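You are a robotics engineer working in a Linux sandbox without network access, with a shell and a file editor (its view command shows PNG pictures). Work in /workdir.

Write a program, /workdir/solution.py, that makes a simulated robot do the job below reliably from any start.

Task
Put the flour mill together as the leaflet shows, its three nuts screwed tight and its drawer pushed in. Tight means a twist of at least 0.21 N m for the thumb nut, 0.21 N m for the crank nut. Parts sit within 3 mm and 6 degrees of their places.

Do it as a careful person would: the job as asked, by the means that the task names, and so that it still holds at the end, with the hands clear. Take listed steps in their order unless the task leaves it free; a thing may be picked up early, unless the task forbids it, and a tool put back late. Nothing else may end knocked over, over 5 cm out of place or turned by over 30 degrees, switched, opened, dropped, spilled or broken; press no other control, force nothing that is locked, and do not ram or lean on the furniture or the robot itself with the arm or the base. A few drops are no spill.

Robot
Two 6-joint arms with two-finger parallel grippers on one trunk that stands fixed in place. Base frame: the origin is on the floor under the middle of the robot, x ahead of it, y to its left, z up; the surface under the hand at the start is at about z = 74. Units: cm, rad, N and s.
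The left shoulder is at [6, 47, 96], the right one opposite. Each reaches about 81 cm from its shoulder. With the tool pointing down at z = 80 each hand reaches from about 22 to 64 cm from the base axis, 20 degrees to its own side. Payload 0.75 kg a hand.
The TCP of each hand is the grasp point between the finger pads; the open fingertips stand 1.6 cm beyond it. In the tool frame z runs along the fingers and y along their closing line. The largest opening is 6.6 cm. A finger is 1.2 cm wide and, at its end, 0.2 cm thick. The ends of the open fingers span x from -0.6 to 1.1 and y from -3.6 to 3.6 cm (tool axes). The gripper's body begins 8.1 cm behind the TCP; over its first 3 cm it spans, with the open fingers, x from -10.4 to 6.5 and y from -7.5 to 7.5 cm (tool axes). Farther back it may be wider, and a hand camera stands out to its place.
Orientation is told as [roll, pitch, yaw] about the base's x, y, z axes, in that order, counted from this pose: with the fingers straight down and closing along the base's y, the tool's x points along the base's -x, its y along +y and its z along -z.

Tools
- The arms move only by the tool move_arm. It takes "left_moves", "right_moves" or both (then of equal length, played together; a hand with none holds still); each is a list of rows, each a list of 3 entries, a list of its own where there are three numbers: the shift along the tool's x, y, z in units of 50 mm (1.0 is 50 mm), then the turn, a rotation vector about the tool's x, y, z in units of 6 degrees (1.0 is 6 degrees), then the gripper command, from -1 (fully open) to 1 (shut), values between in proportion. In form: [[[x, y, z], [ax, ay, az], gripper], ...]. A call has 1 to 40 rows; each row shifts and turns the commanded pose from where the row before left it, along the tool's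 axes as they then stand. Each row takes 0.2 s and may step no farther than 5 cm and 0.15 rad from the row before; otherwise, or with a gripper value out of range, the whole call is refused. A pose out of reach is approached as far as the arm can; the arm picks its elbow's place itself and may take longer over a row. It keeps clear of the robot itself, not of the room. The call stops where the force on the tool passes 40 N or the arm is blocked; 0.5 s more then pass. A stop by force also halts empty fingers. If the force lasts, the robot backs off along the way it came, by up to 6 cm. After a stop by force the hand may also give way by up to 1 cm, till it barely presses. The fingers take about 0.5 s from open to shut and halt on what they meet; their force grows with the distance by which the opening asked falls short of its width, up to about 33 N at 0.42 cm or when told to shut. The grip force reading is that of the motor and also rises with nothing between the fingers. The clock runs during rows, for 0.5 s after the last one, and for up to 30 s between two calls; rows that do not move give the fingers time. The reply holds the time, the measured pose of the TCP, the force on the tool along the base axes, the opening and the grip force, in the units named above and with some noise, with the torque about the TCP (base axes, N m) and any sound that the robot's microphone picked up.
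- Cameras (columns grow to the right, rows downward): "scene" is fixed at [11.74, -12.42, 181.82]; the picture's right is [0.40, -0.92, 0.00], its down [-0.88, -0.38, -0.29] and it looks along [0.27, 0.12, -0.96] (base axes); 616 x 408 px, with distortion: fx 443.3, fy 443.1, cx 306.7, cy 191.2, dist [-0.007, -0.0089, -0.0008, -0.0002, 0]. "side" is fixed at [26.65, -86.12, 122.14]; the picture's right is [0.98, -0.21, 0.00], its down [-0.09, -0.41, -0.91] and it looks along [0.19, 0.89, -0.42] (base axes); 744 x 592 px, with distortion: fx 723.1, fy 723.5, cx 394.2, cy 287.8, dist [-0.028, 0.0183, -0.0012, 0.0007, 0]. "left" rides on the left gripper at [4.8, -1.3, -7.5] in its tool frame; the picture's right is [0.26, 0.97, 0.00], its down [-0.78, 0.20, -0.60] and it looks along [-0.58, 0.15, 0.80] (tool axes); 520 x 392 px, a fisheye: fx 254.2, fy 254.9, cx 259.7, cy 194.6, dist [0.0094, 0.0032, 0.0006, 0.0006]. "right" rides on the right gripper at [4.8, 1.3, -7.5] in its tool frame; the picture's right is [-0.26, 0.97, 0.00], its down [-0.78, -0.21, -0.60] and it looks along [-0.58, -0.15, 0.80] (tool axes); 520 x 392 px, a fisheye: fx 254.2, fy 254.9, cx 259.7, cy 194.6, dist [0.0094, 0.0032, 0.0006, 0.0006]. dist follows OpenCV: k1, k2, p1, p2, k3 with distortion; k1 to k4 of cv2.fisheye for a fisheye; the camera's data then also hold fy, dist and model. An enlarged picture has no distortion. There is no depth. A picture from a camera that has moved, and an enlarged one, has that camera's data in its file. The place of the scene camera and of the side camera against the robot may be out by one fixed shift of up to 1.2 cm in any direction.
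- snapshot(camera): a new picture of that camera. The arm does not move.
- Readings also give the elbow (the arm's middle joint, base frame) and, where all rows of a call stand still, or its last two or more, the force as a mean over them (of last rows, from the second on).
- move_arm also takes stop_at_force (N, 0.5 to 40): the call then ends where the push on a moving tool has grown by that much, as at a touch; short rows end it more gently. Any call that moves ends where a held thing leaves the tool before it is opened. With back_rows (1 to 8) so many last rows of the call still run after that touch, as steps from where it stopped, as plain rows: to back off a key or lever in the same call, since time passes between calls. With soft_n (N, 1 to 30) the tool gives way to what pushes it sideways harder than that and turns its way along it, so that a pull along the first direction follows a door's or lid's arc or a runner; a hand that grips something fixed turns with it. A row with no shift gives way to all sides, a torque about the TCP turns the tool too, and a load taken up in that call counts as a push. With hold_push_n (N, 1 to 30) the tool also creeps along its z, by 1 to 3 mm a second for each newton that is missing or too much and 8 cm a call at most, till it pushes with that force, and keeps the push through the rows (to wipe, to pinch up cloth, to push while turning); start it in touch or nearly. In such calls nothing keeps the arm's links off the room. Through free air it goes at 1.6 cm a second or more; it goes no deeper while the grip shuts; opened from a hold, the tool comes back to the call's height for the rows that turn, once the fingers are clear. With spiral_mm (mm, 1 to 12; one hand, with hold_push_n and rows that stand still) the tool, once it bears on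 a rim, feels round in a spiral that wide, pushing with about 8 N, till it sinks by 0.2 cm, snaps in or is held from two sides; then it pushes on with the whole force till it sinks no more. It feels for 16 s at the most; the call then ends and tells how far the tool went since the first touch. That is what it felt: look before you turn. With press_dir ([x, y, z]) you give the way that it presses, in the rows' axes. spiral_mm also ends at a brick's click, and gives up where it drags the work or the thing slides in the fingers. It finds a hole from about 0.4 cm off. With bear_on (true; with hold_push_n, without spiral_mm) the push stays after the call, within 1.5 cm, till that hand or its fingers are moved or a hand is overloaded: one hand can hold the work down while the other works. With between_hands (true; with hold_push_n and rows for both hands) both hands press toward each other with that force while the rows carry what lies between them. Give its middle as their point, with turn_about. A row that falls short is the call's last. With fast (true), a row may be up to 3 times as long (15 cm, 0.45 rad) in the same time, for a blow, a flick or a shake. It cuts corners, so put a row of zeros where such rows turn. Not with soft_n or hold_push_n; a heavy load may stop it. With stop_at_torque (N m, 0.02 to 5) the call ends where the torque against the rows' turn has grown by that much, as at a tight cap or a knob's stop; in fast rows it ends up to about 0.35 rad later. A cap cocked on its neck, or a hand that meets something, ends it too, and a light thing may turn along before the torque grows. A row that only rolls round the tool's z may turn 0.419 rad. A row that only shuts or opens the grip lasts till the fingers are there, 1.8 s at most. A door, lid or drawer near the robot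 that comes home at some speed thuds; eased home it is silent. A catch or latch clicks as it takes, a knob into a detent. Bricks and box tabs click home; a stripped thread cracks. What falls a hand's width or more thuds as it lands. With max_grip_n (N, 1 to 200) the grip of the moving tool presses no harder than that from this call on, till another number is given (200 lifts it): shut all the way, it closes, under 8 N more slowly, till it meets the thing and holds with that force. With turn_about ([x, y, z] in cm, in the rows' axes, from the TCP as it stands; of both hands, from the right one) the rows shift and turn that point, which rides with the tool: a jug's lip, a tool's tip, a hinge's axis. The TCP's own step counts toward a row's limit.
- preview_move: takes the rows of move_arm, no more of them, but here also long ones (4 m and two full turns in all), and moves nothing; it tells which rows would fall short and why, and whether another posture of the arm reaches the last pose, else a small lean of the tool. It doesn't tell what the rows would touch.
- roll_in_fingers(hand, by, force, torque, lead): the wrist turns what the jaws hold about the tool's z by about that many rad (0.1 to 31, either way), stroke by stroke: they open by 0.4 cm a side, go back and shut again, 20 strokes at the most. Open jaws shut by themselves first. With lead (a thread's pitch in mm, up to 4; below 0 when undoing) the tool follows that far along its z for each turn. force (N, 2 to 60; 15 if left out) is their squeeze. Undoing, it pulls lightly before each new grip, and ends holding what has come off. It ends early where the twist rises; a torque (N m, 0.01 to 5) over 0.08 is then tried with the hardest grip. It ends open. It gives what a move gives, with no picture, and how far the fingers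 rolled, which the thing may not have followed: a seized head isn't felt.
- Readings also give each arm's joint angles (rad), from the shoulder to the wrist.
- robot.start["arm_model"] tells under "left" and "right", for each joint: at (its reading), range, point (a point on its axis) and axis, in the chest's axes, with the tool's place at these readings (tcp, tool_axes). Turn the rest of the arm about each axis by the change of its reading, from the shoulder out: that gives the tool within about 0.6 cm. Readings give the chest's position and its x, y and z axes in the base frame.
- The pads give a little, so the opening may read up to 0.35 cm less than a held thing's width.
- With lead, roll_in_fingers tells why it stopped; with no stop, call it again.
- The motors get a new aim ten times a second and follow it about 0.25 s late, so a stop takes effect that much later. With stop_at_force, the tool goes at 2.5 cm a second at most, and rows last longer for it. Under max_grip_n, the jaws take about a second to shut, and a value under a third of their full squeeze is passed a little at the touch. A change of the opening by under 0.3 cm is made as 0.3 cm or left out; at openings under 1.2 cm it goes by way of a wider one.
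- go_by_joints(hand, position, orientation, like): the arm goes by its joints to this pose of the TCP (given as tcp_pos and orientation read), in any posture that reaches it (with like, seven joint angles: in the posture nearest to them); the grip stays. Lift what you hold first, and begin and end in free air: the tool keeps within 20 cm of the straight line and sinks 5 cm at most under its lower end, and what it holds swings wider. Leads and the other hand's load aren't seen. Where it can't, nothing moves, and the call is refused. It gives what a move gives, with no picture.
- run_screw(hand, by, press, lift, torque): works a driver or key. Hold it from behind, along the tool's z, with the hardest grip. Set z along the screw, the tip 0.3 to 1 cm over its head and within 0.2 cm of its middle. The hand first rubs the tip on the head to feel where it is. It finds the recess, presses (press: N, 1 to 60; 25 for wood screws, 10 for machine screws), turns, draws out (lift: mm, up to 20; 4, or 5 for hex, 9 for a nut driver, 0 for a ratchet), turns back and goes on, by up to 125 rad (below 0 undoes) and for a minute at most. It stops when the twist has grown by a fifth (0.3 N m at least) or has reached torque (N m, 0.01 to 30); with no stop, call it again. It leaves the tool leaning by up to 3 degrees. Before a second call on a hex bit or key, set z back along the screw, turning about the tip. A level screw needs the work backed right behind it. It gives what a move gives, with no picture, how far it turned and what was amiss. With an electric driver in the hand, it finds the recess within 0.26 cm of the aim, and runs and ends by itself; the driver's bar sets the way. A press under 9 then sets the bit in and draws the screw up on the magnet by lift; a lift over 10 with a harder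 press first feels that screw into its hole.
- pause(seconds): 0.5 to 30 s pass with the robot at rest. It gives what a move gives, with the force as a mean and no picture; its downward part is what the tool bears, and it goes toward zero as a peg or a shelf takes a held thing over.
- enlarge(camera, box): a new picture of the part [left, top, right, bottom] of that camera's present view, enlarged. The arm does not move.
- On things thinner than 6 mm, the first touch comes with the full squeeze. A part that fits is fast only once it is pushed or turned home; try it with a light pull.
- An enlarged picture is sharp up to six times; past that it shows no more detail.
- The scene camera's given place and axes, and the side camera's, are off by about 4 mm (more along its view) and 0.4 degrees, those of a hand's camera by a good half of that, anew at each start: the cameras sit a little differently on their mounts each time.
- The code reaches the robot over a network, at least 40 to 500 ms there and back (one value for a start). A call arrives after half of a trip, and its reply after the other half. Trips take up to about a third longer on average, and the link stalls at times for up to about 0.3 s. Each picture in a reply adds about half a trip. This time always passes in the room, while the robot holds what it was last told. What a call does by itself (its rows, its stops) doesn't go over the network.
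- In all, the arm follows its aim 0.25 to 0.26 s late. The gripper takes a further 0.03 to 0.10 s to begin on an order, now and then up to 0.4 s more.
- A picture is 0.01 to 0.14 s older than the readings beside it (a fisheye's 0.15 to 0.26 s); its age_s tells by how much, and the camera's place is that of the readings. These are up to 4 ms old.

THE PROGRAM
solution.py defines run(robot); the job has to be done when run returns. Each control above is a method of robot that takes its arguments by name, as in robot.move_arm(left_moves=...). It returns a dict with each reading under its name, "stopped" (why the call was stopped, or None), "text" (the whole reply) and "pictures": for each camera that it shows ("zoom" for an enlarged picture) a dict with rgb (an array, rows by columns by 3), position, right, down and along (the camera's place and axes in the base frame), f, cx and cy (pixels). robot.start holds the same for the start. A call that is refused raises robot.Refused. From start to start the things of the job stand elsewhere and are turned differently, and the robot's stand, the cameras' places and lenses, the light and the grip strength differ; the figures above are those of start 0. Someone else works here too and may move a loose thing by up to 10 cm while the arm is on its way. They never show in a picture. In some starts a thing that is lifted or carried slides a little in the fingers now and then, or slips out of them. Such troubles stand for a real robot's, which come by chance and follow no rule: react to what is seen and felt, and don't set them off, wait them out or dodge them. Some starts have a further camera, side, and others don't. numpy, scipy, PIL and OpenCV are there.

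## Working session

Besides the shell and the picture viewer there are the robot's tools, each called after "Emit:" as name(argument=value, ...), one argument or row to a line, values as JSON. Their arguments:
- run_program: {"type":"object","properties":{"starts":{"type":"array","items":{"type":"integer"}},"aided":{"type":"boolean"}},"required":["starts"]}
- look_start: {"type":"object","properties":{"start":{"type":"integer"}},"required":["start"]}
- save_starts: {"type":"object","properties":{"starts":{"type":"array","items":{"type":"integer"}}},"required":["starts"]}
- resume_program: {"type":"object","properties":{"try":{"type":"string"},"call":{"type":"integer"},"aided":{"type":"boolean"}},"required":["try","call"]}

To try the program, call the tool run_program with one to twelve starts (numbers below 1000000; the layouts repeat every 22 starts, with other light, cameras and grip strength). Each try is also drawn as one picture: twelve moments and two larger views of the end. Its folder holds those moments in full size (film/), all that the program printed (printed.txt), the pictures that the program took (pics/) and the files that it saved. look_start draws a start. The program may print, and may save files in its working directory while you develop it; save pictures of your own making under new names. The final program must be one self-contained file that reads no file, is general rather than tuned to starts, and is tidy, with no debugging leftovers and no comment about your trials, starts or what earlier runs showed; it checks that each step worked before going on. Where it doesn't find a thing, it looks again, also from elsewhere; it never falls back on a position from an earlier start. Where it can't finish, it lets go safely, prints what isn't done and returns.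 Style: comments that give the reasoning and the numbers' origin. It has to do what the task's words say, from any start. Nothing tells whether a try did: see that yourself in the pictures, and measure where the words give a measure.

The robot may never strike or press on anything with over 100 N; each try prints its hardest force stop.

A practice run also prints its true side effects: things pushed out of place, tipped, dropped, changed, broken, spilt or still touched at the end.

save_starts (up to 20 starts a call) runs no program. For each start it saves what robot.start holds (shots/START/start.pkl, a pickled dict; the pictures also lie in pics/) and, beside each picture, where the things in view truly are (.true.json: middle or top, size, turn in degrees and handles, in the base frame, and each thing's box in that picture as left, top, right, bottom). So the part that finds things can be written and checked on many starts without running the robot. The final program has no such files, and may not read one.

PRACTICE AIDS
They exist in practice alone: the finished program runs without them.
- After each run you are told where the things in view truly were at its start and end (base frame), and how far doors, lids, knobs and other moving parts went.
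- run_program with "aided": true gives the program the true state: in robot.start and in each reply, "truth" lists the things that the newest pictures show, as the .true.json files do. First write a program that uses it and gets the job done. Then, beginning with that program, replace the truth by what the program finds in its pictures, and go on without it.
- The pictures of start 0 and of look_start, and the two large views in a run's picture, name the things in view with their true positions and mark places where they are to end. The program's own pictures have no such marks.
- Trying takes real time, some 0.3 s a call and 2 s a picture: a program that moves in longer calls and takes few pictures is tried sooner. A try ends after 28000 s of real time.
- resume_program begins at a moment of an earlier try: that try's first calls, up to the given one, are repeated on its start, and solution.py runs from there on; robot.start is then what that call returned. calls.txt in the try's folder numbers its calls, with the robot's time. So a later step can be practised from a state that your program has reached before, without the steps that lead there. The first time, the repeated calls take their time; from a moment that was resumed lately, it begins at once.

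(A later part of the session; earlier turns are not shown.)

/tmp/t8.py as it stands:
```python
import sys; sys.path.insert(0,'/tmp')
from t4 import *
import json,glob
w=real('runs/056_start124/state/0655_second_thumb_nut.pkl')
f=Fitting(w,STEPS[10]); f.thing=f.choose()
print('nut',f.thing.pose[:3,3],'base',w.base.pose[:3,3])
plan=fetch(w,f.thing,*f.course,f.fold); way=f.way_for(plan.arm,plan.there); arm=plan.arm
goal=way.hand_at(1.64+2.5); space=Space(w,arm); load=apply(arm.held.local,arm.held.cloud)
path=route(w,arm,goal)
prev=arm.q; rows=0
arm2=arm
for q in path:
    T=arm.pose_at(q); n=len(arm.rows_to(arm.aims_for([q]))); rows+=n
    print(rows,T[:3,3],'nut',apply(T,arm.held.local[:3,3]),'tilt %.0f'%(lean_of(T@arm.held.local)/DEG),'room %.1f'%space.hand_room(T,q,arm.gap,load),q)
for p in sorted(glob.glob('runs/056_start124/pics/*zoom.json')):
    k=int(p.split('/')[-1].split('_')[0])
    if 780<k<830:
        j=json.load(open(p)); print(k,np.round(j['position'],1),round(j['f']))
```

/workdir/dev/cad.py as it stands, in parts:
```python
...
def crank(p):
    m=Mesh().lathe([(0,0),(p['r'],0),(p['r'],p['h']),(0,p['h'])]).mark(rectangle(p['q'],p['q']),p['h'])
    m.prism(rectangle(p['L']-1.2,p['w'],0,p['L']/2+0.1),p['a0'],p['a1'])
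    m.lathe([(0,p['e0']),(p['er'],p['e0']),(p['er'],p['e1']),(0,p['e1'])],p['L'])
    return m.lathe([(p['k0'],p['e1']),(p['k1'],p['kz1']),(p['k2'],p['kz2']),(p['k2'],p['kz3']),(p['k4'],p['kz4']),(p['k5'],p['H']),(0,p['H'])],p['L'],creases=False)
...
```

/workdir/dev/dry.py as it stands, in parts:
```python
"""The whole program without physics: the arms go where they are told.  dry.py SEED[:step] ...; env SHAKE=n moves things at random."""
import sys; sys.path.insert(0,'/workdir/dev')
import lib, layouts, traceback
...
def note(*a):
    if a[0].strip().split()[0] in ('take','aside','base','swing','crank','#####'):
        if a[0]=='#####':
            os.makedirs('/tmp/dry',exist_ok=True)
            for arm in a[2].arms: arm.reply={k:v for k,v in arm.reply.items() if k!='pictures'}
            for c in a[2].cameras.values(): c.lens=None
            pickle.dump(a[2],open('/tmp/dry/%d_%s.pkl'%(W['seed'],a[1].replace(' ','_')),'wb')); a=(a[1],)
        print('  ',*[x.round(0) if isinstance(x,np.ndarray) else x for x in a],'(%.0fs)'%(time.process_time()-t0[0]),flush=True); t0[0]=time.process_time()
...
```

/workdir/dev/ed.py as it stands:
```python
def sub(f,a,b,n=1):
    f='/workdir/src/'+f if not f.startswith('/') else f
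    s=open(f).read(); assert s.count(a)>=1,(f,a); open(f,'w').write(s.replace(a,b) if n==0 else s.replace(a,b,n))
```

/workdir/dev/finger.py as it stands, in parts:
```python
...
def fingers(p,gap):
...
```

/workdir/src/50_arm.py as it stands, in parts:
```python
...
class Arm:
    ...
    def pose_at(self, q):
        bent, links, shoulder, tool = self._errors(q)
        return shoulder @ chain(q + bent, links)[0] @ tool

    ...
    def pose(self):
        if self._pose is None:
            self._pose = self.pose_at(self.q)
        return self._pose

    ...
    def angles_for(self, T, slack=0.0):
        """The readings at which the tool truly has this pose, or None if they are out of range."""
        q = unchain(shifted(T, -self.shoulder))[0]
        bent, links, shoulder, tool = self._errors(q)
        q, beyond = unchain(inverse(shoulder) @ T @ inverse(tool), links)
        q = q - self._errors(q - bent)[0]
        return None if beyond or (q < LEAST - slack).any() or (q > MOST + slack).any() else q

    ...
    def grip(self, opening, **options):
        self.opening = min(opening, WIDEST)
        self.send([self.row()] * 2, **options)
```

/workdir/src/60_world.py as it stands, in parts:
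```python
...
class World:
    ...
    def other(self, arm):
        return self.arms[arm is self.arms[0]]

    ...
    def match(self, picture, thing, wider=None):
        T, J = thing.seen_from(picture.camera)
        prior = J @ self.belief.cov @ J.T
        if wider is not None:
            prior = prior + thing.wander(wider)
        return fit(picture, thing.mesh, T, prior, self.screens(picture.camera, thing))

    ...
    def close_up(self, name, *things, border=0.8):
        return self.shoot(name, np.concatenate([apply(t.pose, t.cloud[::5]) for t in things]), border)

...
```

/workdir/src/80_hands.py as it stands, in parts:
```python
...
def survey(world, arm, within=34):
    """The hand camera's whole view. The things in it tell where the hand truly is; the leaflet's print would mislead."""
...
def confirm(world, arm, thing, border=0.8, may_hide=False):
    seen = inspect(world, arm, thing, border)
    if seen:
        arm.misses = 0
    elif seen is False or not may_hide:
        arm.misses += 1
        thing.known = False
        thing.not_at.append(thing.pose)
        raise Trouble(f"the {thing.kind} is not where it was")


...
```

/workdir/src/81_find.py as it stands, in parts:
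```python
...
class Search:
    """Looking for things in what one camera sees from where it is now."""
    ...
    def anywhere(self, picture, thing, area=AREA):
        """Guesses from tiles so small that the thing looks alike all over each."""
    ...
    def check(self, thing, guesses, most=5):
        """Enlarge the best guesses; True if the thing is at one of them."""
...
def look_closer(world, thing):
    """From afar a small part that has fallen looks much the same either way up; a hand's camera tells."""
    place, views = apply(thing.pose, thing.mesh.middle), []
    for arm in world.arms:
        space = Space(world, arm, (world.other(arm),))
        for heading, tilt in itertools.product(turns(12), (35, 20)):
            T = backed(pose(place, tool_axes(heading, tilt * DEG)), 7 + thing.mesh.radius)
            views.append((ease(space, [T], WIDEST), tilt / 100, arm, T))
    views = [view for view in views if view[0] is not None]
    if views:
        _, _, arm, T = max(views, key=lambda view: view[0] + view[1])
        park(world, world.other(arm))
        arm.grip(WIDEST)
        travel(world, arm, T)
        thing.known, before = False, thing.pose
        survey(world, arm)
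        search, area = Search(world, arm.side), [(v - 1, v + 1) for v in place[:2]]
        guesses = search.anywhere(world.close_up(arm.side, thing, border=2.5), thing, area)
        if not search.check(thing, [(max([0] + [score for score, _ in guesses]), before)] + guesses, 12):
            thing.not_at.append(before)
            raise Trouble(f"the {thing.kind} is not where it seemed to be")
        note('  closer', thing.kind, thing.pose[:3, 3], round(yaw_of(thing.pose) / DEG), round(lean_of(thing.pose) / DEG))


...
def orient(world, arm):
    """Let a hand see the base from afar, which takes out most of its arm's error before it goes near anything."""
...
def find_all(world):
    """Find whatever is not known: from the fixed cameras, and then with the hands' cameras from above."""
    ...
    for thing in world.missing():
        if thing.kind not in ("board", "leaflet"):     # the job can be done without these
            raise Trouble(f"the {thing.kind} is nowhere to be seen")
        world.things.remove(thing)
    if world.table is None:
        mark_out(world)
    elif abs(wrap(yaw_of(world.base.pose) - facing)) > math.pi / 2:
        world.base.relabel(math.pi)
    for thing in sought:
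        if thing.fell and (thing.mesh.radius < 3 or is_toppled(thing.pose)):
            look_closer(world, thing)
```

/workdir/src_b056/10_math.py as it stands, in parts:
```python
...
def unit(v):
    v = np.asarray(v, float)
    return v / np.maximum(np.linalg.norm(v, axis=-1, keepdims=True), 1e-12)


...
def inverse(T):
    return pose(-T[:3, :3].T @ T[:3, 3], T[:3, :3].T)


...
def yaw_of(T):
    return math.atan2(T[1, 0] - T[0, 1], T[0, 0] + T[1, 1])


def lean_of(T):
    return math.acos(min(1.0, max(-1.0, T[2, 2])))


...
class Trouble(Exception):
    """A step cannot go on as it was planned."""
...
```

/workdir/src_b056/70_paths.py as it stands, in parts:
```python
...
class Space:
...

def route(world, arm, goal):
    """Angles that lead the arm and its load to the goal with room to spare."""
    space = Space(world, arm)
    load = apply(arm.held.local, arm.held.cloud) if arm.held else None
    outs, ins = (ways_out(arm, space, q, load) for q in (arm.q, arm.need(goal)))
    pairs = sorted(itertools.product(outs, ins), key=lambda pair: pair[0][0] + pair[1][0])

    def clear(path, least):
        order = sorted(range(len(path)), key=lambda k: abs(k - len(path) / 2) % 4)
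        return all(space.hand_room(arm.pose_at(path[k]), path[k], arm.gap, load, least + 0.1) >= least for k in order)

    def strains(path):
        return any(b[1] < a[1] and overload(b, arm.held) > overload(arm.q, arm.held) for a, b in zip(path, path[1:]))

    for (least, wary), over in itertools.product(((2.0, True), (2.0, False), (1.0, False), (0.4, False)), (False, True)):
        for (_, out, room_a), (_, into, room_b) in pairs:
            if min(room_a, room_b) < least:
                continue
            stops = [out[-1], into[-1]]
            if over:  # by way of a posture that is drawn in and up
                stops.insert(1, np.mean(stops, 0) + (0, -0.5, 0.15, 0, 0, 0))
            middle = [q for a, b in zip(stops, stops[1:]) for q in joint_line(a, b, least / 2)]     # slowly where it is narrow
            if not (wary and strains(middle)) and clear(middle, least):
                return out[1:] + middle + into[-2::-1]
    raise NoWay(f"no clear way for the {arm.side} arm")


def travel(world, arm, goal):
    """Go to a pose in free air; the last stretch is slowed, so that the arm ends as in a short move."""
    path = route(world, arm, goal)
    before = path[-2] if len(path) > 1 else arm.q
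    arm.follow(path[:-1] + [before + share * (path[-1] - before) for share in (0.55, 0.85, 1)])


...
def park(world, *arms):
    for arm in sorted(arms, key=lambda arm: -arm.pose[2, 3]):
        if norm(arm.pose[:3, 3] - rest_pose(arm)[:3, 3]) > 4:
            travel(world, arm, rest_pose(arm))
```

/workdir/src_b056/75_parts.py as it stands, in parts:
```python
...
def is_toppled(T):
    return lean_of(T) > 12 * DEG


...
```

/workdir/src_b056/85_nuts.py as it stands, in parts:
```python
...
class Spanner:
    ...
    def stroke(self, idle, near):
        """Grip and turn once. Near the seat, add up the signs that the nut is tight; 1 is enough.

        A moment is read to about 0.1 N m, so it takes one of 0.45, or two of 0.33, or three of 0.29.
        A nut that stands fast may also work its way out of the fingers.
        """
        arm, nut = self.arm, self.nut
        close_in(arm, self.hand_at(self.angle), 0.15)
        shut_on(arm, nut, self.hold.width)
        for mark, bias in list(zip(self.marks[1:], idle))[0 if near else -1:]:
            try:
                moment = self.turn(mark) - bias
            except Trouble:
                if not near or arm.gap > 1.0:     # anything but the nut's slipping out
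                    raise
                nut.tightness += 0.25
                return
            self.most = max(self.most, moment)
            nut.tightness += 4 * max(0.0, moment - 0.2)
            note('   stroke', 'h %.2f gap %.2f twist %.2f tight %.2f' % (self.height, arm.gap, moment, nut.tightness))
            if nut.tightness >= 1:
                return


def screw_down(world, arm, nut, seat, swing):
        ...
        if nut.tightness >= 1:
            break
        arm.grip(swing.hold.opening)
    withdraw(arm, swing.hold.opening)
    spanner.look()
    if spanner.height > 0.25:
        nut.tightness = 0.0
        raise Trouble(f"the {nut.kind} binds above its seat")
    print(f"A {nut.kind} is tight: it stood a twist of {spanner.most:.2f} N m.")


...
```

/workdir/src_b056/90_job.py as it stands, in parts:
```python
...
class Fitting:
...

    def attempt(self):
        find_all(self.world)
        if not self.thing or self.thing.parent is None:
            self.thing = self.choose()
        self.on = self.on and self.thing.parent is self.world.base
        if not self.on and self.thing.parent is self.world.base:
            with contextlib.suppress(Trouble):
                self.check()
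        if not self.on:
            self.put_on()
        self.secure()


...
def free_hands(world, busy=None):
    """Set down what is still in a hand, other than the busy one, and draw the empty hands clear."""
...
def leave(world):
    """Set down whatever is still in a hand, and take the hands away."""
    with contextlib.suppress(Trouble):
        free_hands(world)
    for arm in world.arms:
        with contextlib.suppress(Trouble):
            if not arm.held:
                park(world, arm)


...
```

```bash
cd /workdir && export OMP_NUM_THREADS=1 && cat > /tmp/e2.py <<'E'
import sys; sys.path.insert(0,'/workdir/dev')
from ed import sub
sub('80_hands.py','''        arm.misses += 1
        thing.known = False
''','''        arm.misses += 1
        arm.oriented &= arm.misses < 2     # twice in a row: the fault may be the hand's
        thing.known = False
''')
sub('81_find.py','''    for thing in sought:
        if thing.fell and (thing.mesh.radius < 3 or is_toppled(thing.pose)):
            look_closer(world, thing)''','''    for thing in sought:
        if thing.fell and (thing.mesh.radius < 3 or is_toppled(thing.pose)):
            look_closer(world, thing)


def take_stock(world):
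    find_all(world)
    for arm in world.arms:
        if not arm.oriented:
            orient(world, arm)''')
sub('81_find.py','''    views = [view for view in views if view[0] is not None]
    if views:
        _, _, arm, T = max(views, key=lambda view: view[0] + view[1])
        park(world, world.other(arm))
        arm.grip(WIDEST)
        travel(world, arm, T)
        thing.known, before = False, thing.pose
        survey(world, arm)
        search, area = Search(world, arm.side), [(v - 1, v + 1) for v in place[:2]]
        guesses = search.anywhere(world.close_up(arm.side, thing, border=2.5), thing, area)
        if not search.check(thing, [(max([0] + [score for score, _ in guesses]), before)] + guesses, 12):
            thing.not_at.append(before)
            raise Trouble(f"the {thing.kind} is not where it seemed to be")
        note('  closer', thing.kind, thing.pose[:3, 3], round(yaw_of(thing.pose) / DEG), round(lean_of(thing.pose) / DEG))
''','''    views, before = [view for view in views if view[0] is not None], thing.pose
    if views:
        _, _, arm, T = max(views, key=lambda view: view[0] + view[1])
        park(world, world.other(arm))
        arm.grip(WIDEST)
        travel(world, arm, T)
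        thing.known = False
        survey(world, arm)
        search, area = Search(world, arm.side), [(v - 1, v + 1) for v in place[:2]]
        guesses = search.anywhere(world.close_up(arm.side, thing, border=2.5), thing, area)
        if search.check(thing, [(max([0] + [score for score, _ in guesses]), before)] + guesses, 12):
            note('  closer', thing.kind, thing.pose[:3, 3], round(yaw_of(thing.pose) / DEG), round(lean_of(thing.pose) / DEG))
            return
    thing.known = False
    thing.not_at.append(before)
    raise Trouble(f"the {thing.kind} is not seen where it seemed to be")
''')
sub('90_job.py','''    def attempt(self):
        find_all(self.world)
''','''    def attempt(self):
        take_stock(self.world)
''')
sub('90_job.py','''        free_hands(world)
        find_all(world)
''','''        free_hands(world)
        take_stock(world)
''')
E
python3 /tmp/e2.py; for d in runs/056_*; do echo "== $d"; awk '/^#####/{s=$2" "$3" "$4} /blocked at/{b[s]++} /wiggle/{w[s]++} END{for(k in w) printf "%s: wig %d blk %d; ", k,w[k],b[k]; print ""}' $d/log.txt; grep -E 'is tight|   drawer|behind' $d/log.txt | sed 's/: it stood a twist of//; s/ N m.//; s/is tight//; s/  */ /g' | cut -c1-42 | tr '\n' ';'; echo; done
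```

```text
== runs/056_start110
crank clock 1268.7: wig 1 blk 1; lower bushing clock: wig 1 blk 0; bridge clock 474.9: wig 1 blk 0; drawer clock 1807.4: wig 1 blk 1; upper bushing clock: wig 1 blk 0; second thumb nut: wig 1 blk 0; 
A thumb nut 0.36;A thumb nut 0.35; behind -0.06211377023261706; behind -0.6882643137476624; behind -0.1555512667184466;A crank nut 0.38; drawer 2.0 True [-0.02 0.01 -0.04];
== runs/056_start111
crank nut clock: wig 1 blk 0; upper bushing clock: wig 1 blk 0; burr housing clock: wig 1 blk 1; 
A thumb nut 0.45;A thumb nut 0.53; behind 0.9361404401776199; behind 0.5386754628121495;A crank nut 0.31; drawer 2.0 True [ 0.01 -0.24 0.07]; drawer 5.0 True [ 0.01 0.06 -0.04];
== runs/056_start113
crank nut clock: wig 1 blk 0; bridge clock 543.6: wig 1 blk 0; 
A thumb nut 0.44;A thumb nut 0.46; behind 1.1531834121032696; behind 0.46908668086489824; behind 0.23954624716403047;A crank nut 0.29; drawer 2.0 True [-0.05 0.12 0.04];
== runs/056_start116
drawer clock 2023.2: wig 1 blk 1; 
A thumb nut 0.39;A thumb nut 0.40; behind -0.8681285853937087; behind -0.11374895480089103;A crank nut 0.40; drawer 2.0 True [ 0.06 -0. -0.03]; behind 0.8669564801343679; behind 0.823219984804337;
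== runs/056_start118
crank nut clock: wig 2 blk 1; drawer clock 1676.0: wig 1 blk 1; bridge clock 491.9: wig 1 blk 0; burr housing clock: wig 1 blk 0; first spacer clock: wig 1 blk 1; 
A thumb nut 0.54;A thumb nut 0.47; behind 0.7402198493165498; behind -0.6053182505011722; behind -0.015835379503395808;A crank nut 0.43; drawer 2.0 True [-0.02 -0.16 -0.01]; behind -0.10217834358321606;
== runs/056_start119
drawer clock 1797.1: wig 1 blk 0; first thumb nut: wig 1 blk 0; bridge clock 581.5: wig 1 blk 0; cone burr clock: wig 1 blk 0; 
A thumb nut 0.40;A thumb nut 0.44; behind 0.06499443510041243; behind 0.568176060351767;A crank nut 0.33; drawer 2.0 True [-0.02 0.03 -0.03]; behind 0.6609224010565377; behind 0.2928188181027128;
== runs/056_start122
lower bushing clock: wig 1 blk 0; 

== runs/056_start123
bridge clock 610.4: wig 1 blk 0; 
A thumb nut 0.35;A thumb nut 0.43; behind 0.1999042922722531; behind 0.3653713519949575;A crank nut 0.41; drawer 2.0 True [ 0.01 0.04 -0.04];
== runs/056_start124
burr housing clock: wig 1 blk 0; 
A thumb nut 0.48;
== runs/056_start125
first thumb nut: wig 1 blk 0; upper bushing clock: wig 1 blk 0; spindle clock 133.4: wig 1 blk 0; hopper clock 649.5: wig 1 blk 0; 
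A thumb nut 0.40;A thumb nut 0.54; behind 0.35808521265831156; behind -0.8126128225566017;A crank nut 0.48; drawer 2.0 True [-0.04 0.04 -0.03];
== runs/056_start128
first thumb nut: wig 1 blk 0; upper bushing clock: wig 1 blk 0; cone burr clock: wig 1 blk 0; bridge clock 632.8: wig 2 blk 1; 
A thumb nut 0.31;A thumb nut 0.48; behind 0.744048991057308; behind 0.47844134281480294;A crank nut 0.33; drawer 2.0 True [-0.1 0.04 -0.04];
== runs/056_start129
crank clock 1612.2: wig 1 blk 0; upper bushing clock: wig 1 blk 0; 
A thumb nut 0.55;A thumb nut 0.44; behind 0.620040093577865;A crank nut 0.66; drawer 2.0 True [ 0.02 -0.02 -0.04]; behind 0.7720001880587664; behind -0.22232441521310875;
```

```bash
cd /workdir && grep -h '   check' runs/05[36]_*/log.txt | awk '{n=NF; name=$2; if(n>7) name=name" "$3; if(n>8) name=name" "$4; r=sqrt($(n-4)^2+$(n-3)^2); c[name]++; if(r>mr[name]) mr[name]=r; if(c[name]==1||$(n-2)>mh[name]) mh[name]=$(n-2); if(c[name]==1||$(n-2)<lh[name]) lh[name]=$(n-2); if($(n-1)>ml[name]) ml[name]=$(n-1)} END{for(k in c) print k, c[k], "r",mr[k],"h",lh[k],mh[k],"lean",ml[k]}'; for d in runs/056_*; do echo -n "$d: "; awk '/^#####/{if(p) printf "%d ", $(NF-2)-p; else printf "%d ", $(NF-2); p=$(NF-2)} /^calls/{printf "%d\n", $4-p}' $d/log.txt; done
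```

```text
upper bushing 21 r 0.230217 h 0.06 0.2 lean 1.2
burr housing 21 r 0.1 h -0.15 0.05 lean 1.2
spindle 24 r 0.156205 h 0.02 0.13 lean 1.4
hopper 21 r 0.111803 h -0.06 0.11 lean 0.5
first spacer 21 r 0.19105 h -0.15 0.21 lean 1.9
crank nut 20 r 0.277308 h 0.59 0.79 lean 2.4
first thumb nut 21 r 0.1253 h 0.5 0.7 lean 0.9
cone burr 24 r 0.165529 h 0.0 0.12 lean 0.8
second spacer 21 r 0.167631 h -0.08 0.11 lean 2.0
drawer 18 r 0.166433 h 3.89 4.53 lean 4.9
crank 20 r 0.152643 h -0.05 0.15 lean 5.4
bridge 21 r 0.1772 h 0.04 0.09 lean 0.7
second thumb nut 20 r 0.193132 h 0.54 0.69 lean 1.0
lower bushing 24 r 0.133417 h 0.0 0.1 lean 0.6
runs/056_start110: 98 53 43 60 60 48 45 63 66 52 346 328 64 474 143
runs/056_start111: 72 49 37 57 197 51 51 56 54 49 300 315 90 396 85
runs/056_start113: 85 72 43 61 119 50 48 62 66 45 282 291 94 380 84
runs/056_start116: 103 51 47 81 64 113 62 63 123 61 400 350 58 441 228
runs/056_start118: 89 64 52 53 69 64 44 53 60 41 275 322 47 437 118
runs/056_start119: 85 45 41 69 125 105 52 56 66 66 324 307 52 398 174
runs/056_start122: 704 72 54 65 322
runs/056_start123: 102 48 53 57 127 99 61 61 71 50 307 313 45 466 84
runs/056_start124: 87 50 46 59 133 115 57 65 58 48 322 73
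runs/056_start125: 83 49 52 49 263 95 55 71 53 48 373 417 144 522 80
runs/056_start128: 92 52 47 78 125 111 60 63 99 67 331 347 50 492 139
runs/056_start129: 192 59 48 53 269 112 53 62 60 52 280 366 96 742 138
```

```bash
cd /workdir && python3 - <<'E'
import re,glob
for f in sorted(glob.glob('runs/056_*/log.txt')):
    cur=[]
    for l in open(f):
        m=re.match(r'\s+stroke h (\S+) gap (\S+) twist (\S+) tight (\S+)',l)
        if m: cur.append(tuple(map(float,m.groups())))
        if 'left the tool' in l and l.startswith('!!') and cur: cur.append((9,0,0,0))
        if 'is tight' in l:
            print(f[14:17],l[2:7],'n',len(cur),' '.join('%.2f%s'%(c[2],'*' if c[1]<2.35 else '') for c in cur[-16:]),'| h',cur[-1][0], 'noise %.2f'%(sum(c[2]**2 for c in cur if c[0]>0.15)/max(1,sum(c[0]>0.15 for c in cur)))**.5); cur=[]
E
```

```text
110 thumb n 40 0.07 -0.01 0.02 0.02 0.05 0.03 0.00 0.06 0.11 0.24 0.36 0.02 0.14 0.15 0.03* 0.00* | h 9 noise 0.04
110 thumb n 30 0.04 0.03 -0.01 0.07 -0.03 0.04 0.01 0.04 0.01 0.03 0.02 0.20 0.26 0.35 -0.01 0.31 | h -0.04 noise 0.02
110 crank n 38 0.07 0.06 -0.01 0.06 0.07 0.00 0.05 0.10 0.07 0.12 0.10 0.07 0.14 0.23 0.38 0.37 | h 0.0 noise 0.04
111 thumb n 31 0.02 0.01 0.02 -0.01 0.00 0.05 0.00 0.02 0.06 0.02 0.06 -0.02 0.11 0.34 0.23 0.45 | h -0.05 noise 0.02
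111 thumb n 29 -0.01 0.02 0.06 0.05 -0.03 0.04 0.08 -0.03 0.01 0.06 -0.03 0.02 0.04 -0.03 0.20 0.53 | h -0.0 noise 0.05
111 crank n 37 -0.01 0.03 0.01 0.02 0.05 0.02 0.08 0.09 0.14 0.04 0.08 0.16 0.23 0.28 0.31 0.29 | h 0.0 noise 0.04
113 thumb n 32 0.06 0.06 0.00 0.04 0.03 0.06 0.08 0.01 0.04 0.07 0.02 0.03 0.01 0.05 0.23 0.44 | h -0.04 noise 0.05
113 thumb n 24 -0.01 -0.01 -0.06 -0.01 -0.03 -0.03 0.00 0.01 0.04 0.00 0.03 0.05 0.04 0.05 0.11 0.46 | h 0.03 noise 0.02
113 crank n 28 0.02 0.01 0.02 0.03 0.09 0.03 0.04 -0.05 0.11 0.11 0.10 0.12 0.22 0.26 0.29 0.28 | h 0.0 noise 0.03
116 thumb n 33 0.04 0.03 0.04 -0.01 0.06 0.06 0.01 0.05 -0.04 0.00 0.02 0.04 0.03 0.09 0.35 0.39 | h 0.05 noise 0.04
116 thumb n 28 0.02 0.04 0.07 0.02 0.00 0.05 0.06 0.03 -0.03 0.06 0.07 0.00 0.05 0.40 0.23 0.39 | h 0.0 noise 0.03
116 crank n 29 0.03 0.06 0.05 0.03 0.05 0.04 0.09 0.07 0.08 0.06 0.11 0.20 0.29 0.25 0.28 0.40 | h 0.04 noise 0.06
118 thumb n 29 -0.04 -0.05 0.02 0.08 0.05 0.00 -0.02 0.03 -0.01 0.03 0.01 0.01 0.01 0.04 0.20 0.54 | h 0.0 noise 0.03
118 thumb n 30 -0.02 0.00 0.03 0.02 -0.01 0.02 0.05 0.02 0.00 0.01 0.21 0.27 0.21 0.11* 0.00* 0.47 | h 0.01 noise 0.04
118 crank n 31 0.05 0.01 0.03 0.08 0.07 0.11 0.05 0.11 0.07 0.06 0.10 0.13 0.19 0.25 0.33 0.43 | h 0.15 noise 0.11
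119 thumb n 33 0.05 -0.01 0.02 0.05 -0.02 0.02 0.06 -0.01 -0.01 0.06 0.00 -0.02 0.21 0.12 0.24 0.40 | h -0.02 noise 0.03
119 thumb n 29 0.15 0.02 0.03 0.06 0.08 0.02 0.06 0.06 0.05 -0.04 0.03 0.15 0.44 0.13 0.09* 0.00* | h 9 noise 0.06
119 crank n 28 0.06 0.07 0.04 0.06 0.04 0.06 0.05 0.13 0.17 0.09 0.09 0.15 0.23 0.25 0.31 0.33 | h 0.03 noise 0.06
123 thumb n 28 0.05 0.01 0.00 0.06 0.06 0.03 0.02 0.03 0.06 0.01 0.01 0.08 0.15 0.35 0.00 0.30 | h 0.0 noise 0.06
123 thumb n 25 0.03 0.09 0.10 0.05 0.06 0.05 0.04 0.02 0.09 0.09 0.04 0.03 0.15 0.43 0.21 0.38 | h 0.02 noise 0.06
123 crank n 31 -0.04 -0.03 0.00 -0.06 0.00 0.02 0.10 0.01 0.02 0.10 0.08 0.09 0.27 0.25 0.24 0.41 | h 0.06 noise 0.04
124 thumb n 31 0.04 0.03 0.03 0.09 0.04 0.06 0.03 0.05 0.05 0.06 0.03 0.07 0.03 0.18 0.28 0.48 | h 0.01 noise 0.04
125 thumb n 36 0.03 -0.01 0.07 0.02 -0.01 0.03 0.05 0.04 0.02 0.04 0.01 0.20 0.40 0.17 0.23* 0.00* | h 9 noise 0.04
125 thumb n 35 0.00 0.02 0.02 0.03 0.03 0.03 0.06 0.02 0.02 0.00 0.01 0.05 0.06 0.11 0.05 0.54 | h 0.01 noise 0.03
125 crank n 38 0.01 0.02 0.02 -0.02 0.02 0.02 0.03 0.05 0.07 0.05 0.02 0.10 0.15 0.14 0.20 0.48 | h 0.03 noise 0.04
128 thumb n 34 0.04 -0.06 0.03 0.04 0.05 0.00 0.02 0.04 0.09 -0.02 0.08 0.29 0.13 0.08* 0.31 0.28 | h -0.02 noise 0.02
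128 thumb n 30 -0.06 0.10 0.04 0.00 -0.03 0.04 0.02 0.06 0.01 0.03 0.03 0.04 -0.03 0.04 0.19 0.48 | h -0.11 noise 0.05
128 crank n 34 0.04 0.07 0.02 0.01 0.09 0.06 0.04 0.12 0.09 0.09 0.14 0.11 0.16 0.28 0.32 0.33 | h 0.06 noise 0.03
129 thumb n 18 0.04 -0.03 0.01 0.03 0.00 0.05 0.08 0.02 0.01 0.02 0.03 -0.02 0.03 0.08 0.24 0.55 | h 0.11 noise 0.03
129 thumb n 38 0.03 0.03 0.05 0.00 0.02 0.04 0.02 0.02 0.05 0.03 0.08 0.00 0.07 0.04 0.28 0.44 | h 0.05 noise 0.04
129 crank n 56 0.03 0.07 0.02 0.03 -0.04 0.00 0.04 -0.01 0.00 0.02 0.04 0.07 0.12 0.26 0.26 0.66 | h 0.14 noise 0.07
```

```bash
cd /workdir && export OMP_NUM_THREADS=1 && cat > /tmp/e3.py <<'E'
import sys; sys.path.insert(0,'/workdir/dev')
from ed import sub
sub('85_nuts.py','''        A moment is read to about 0.1 N m, so it takes one of 0.45, or two of 0.33, or three of 0.29.
        A nut that stands fast may also work its way out of the fingers.
        """
        arm, nut = self.arm, self.nut
''','''        A moment is read to about 0.1 N m, so it takes one of 0.45, or two of 0.33, or three of 0.29.
        The crank nut needs twice as many: the give of the arm that holds the crank adds to its readings.
        A nut that stands fast may also work its way out of the fingers.
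        """
        arm, nut = self.arm, self.nut
        weight = 2 if nut.kind == "crank nut" else 4
''')
sub('85_nuts.py','''nut.tightness += 4 * max(0.0, moment - 0.2)''','''nut.tightness += weight * max(0.0, moment - 0.2)''')
sub('85_nuts.py','''The crank nut needs twice as many: the give of the arm that holds the crank adds to its readings.''','''The crank nut needs twice as many, for its twist rises slowly against the soft arm that holds the crank.''')
sub('70_paths.py','''def route(world, arm, goal):
''','''def levelled(arm, first, path):
    """The same way without tipping the load, which then hangs as it was gripped; None if the arm cannot do that."""
    ups = [(arm.pose_at(q) @ arm.held.local)[2, :3] for q in (first, path[-1])]     # in the load's axes
    level = [first]
    for q, up in zip(path, np.linspace(*ups, len(path) + 1)[1:]):
        part = arm.pose_at(q) @ arm.held.local
        tipped = part[:3, :3] @ unit(up)
        righting = rot(unit(np.cross(tipped, UP)) * math.acos(min(1.0, tipped[2])))
        level.append(arm.angles_for(pose(part[:3, 3], righting @ part[:3, :3]) @ inverse(arm.held.local), 0.05))
        if level[-1] is None or np.abs(level[-1] - level[-2]).max() > 0.22:
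            return None
    return level[1:-1] + path[-1:]


def route(world, arm, goal):
''')
sub('70_paths.py','''                return out[1:] + middle + into[-2::-1]
''','''                level = arm.held and levelled(arm, stops[0], middle)
                if level and not strains(level) and clear(level, least):
                    middle = level
                note('      route', least, wary, over, len(middle), 'level' if middle is level else 'tipped' if arm.held else '')
                return out[1:] + middle + into[-2::-1]
''')
E
python3 /tmp/e3.py; python3 /tmp/t8.py 2>&1 | head -34 | cut -c1-150; cat dev/drytop.py; cat dev/dry.py | head -70
```

```text
nut [33.22 -9.53 74.  ] base [44.51 -4.52 74.03]
     take thumb nut right (0,35 toll 0.0) -0.45 315 165 (1s)
Traceback (most recent call last):
  File "/tmp/t8.py", line 7, in <module>
    plan=fetch(w,f.thing,*f.course,f.fold); way=f.way_for(plan.arm,plan.there); arm=plan.arm
  File "/workdir/src/82_plan.py", line 179, in fetch
    take(world, thing, plan)
    ~~~~^^^^^^^^^^^^^^^^^^^^
  File "/workdir/src/82_plan.py", line 39, in take
    pick(world, plan.arm, thing, plan.hold, lift)
    ~~~~^^^^^^^^^^^^^^^^^^^^^^^^^^^^^^^^^^^^^^^^^
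  File "/workdir/src/80_hands.py", line 87, in pick
    reach_for(world, arm, thing, hold)
    ~~~~~~~~~^^^^^^^^^^^^^^^^^^^^^^^^^
  File "/workdir/src/80_hands.py", line 62, in reach_for
    survey(world, arm)
    ~~~~~~^^^^^^^^^^^^
  File "/workdir/src/80_hands.py", line 24, in survey
    if near and not arm.oriented:
                    ^^^^^^^^^^^^
AttributeError: 'Arm' object has no attribute 'oriented'
"""Dry test of toppled parts: drytop.py SEED [step...]"""
import sys; sys.path.insert(0,'/workdir/dev')
from dry import *
import dry as D
seed=int(sys.argv[1]); rng=np.random.default_rng(seed)
log=[]
def note(*a):
    k=a[0].strip().split()[0]
    if k=='take': log.append('%s %s %s %.1f'%(a[1],a[2][0],a[3],a[4]))
    if k=='aside': log.append('->%s %s lean %s:'%(a[1],a[2].round(0),a[4]))
lib.note=note
for step in STEPS:
    name=step.name.replace(' ','_')
    if sys.argv[2:] and name not in sys.argv[2:] or step.name in ('upper bushing','second spacer','second thumb nut'): continue
    for rest in toppled_poses(step.kind):
        w=get(seed,name); f=Fitting(w,step); ths=[t for t in w.all(step.kind) if t.parent is None]; th=ths[0]
        o=cKDTree(np.concatenate([apply(u.pose,u.cloud)[:,:2] for u in w.things if u is not th]))
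        while True:
            T=flat(rng.uniform(30,52),rng.uniform(-25,25),TABLE,rng.uniform(0,6.28))@rest; p=apply(T,th.cloud)[:,:2]
            if o.query(p)[0].min()>1.5 and w.on_table(p): break
        th.reset(None,T,PUSHED[0]); th.fell=True; f.thing=th; del log[:]; t0=time.process_time()
        try: f.put_on(); r='OK  '
        except Trouble as e: r='FAIL %s'%e
        print(r,step.kind,'lean',round(lean_of(T)/DEG),T[:2,3].round(0),'%.0fs'%(time.process_time()-t0),'|',*log,flush=True)
"""The whole program without physics: the arms go where they are told.  dry.py SEED[:step] ...; env SHAKE=n moves things at random."""
import sys; sys.path.insert(0,'/workdir/dev')
import lib, layouts, traceback
from lib import *
class Fake:
    def __init__(s,start): s.start=start; s.clock=0
    def __getstate__(s): return dict(clock=s.clock)
W={}
def follow(s,path,free=True,push=None,point=None):
    s.q=np.array(path[-1]); s._pose=None; s.aim=s.q.copy(); s.robot.clock+=0.2*len(path)+0.8
    nut=[t for t in W['w'].things if 'nut' in t.kind and t.parent is W['w'].base]
    s.reply=dict(s.reply); s.reply[s.side+'_moment']=[0,0,0.5*(s.opening==0 and any(t.local[2,3]<{'thumb nut':17.37,'crank nut':20.31}[t.kind] for t in nut))]
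def inch(s,way,point,free=True,lax=None): follow(s,[s.need(shifted(s.pose,way))])
def grip(s,opening,**k): s.opening=min(opening,WIDEST); s.gap=s.opening; s.robot.clock+=1.5
Arm.follow,Arm.inch,Arm.grip=follow,inch,grip
Arm.rest=Arm.relax=Arm.settle=lambda s:None
World.shoot=lambda s,*a,**k:1
def see(s,p,t,moves=()): t.support=1; return True
World.see=see; World.set_camera=lambda s,a:None
def shut(arm,thing,width): arm.opening=0; arm.gap=width
lib.shut_on=shut; lib.has_width=lambda a,w:True; lib.PITCH=0.6
def find(w):
    W['w']=w; seed=W['seed']
    if not w.things:
        tr=list(layouts.truth_of(seed)); get=lambda n:[t for t in tr if t['name']==n]
        if not get('mill parts board'):
            br,sp=true_pose(get('bridge bar')[0]),true_pose(get('spindle')[0])
            B=min((spun(br,a)@pose((3,7.5,0)) for a in (0,math.pi)),key=lambda B:norm(apply(B,(7,7,0))[:2]-sp[:2,3]))
            tr.append(dict(name='mill parts board',centre=B[:3,3],foot_top_z=[74,76],yaw=yaw_of(B)/DEG,tilt=0))
        if seed==10: tr.append(dict(name='flour mill leaflet',centre=[65.8,-25.8,0],foot_top_z=[74,0],yaw=-90,tilt=0))
        truth_find(w,tr)
        if os.environ.get('SHAKE'): shake(w,seed+1000*int(os.environ['SHAKE']))
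        points=np.concatenate([apply(t.pose,t.cloud) for t in w.things if t.kind!='leaflet'])
        lib.fence_off(w,points[:,:2],w.base.pose[0,3]-(17 if seed==10 else 21),min(points[:,1].min()-1,[-59,-56,-65,-51,-51,-69,-65,-50,-54,-65,-71,-71,-56,-61,-62,-60,-70,-60,-56,-52,-59,-61][seed%22]))
    for t in w.things: t.known=True
def shake(w,seed):
    rng=np.random.default_rng(seed)
    for a in w.arms: a.hidden[:]=rng.normal(size=len(HIDDEN))*HIDDEN; a._pose=None
    for t in w.things:
        if t.kind in ('housing','hopper','crank','drawer','thumb nut'):
            for _ in range(50):
                T=shifted(t.pose@pose(t.mesh.middle*(1,1,0))@flat(0,0,0,rng.uniform(0,6.28))@pose(-t.mesh.middle*(1,1,0)),np.r_[rng.uniform(-7,7,2),0]); p=apply(T,t.cloud)[:,:2]
                o=cKDTree(np.concatenate([apply(u.pose,u.cloud)[:,:2] for u in w.things if u is not t]))
                if p[:,0].min()>25.5 and o.query(p)[0].min()>1.5: t.reset(None,T,PUSHED[0]); break
lib.find_all=find; lib.TRIES=1; lib.get_bearings=lambda w:None
t0=[time.process_time()]
def note(*a):
    if a[0].strip().split()[0] in ('take','aside','base','swing','crank','#####'):
        if a[0]=='#####':
            os.makedirs('/tmp/dry',exist_ok=True)
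            for arm in a[2].arms: arm.reply={k:v for k,v in arm.reply.items() if k!='pictures'}
            for c in a[2].cameras.values(): c.lens=None
            pickle.dump(a[2],open('/tmp/dry/%d_%s.pkl'%(W['seed'],a[1].replace(' ','_')),'wb')); a=(a[1],)
        print('  ',*[x.round(0) if isinstance(x,np.ndarray) else x for x in a],'(%.0fs)'%(time.process_time()-t0[0]),flush=True); t0[0]=time.process_time()
lib.note=note
_W=World.__init__; ALL=list(STEPS); _prepare=lib.prepare; _place=lib.place_base
def get(seed,step):
    w=W['w']=pickle.load(open('/tmp/dry/%d_%s.pkl'%(seed,step),'rb')); W['seed']=seed; return w
def dry(seed,step=None):
    W['seed']=seed; r=Fake(pickle.load(open(f'/workdir/shots/{seed}/start.pkl','rb')))
    def init(s,r): _W(s,r); W['w']=s
    World.__init__=init; lib.World=World; lib.STEPS=ALL; lib.prepare=_prepare; lib.place_base=_place
    if step:
        w=get(seed,step); r=w.robot; lib.World=lambda r:w; lib.prepare=lib.place_base=lambda w:None
        lib.STEPS=ALL[[s.name.replace(' ','_') for s in ALL].index(step):]
    if os.environ.get('BASE'): lib.STEPS=[]; lib.turn_crank=lambda *a:None
    print('=== layout',seed)
    try: lib.run(r)
    except Exception: traceback.print_exc(file=sys.stdout)
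    print('clock %.0f'%r.clock)
```

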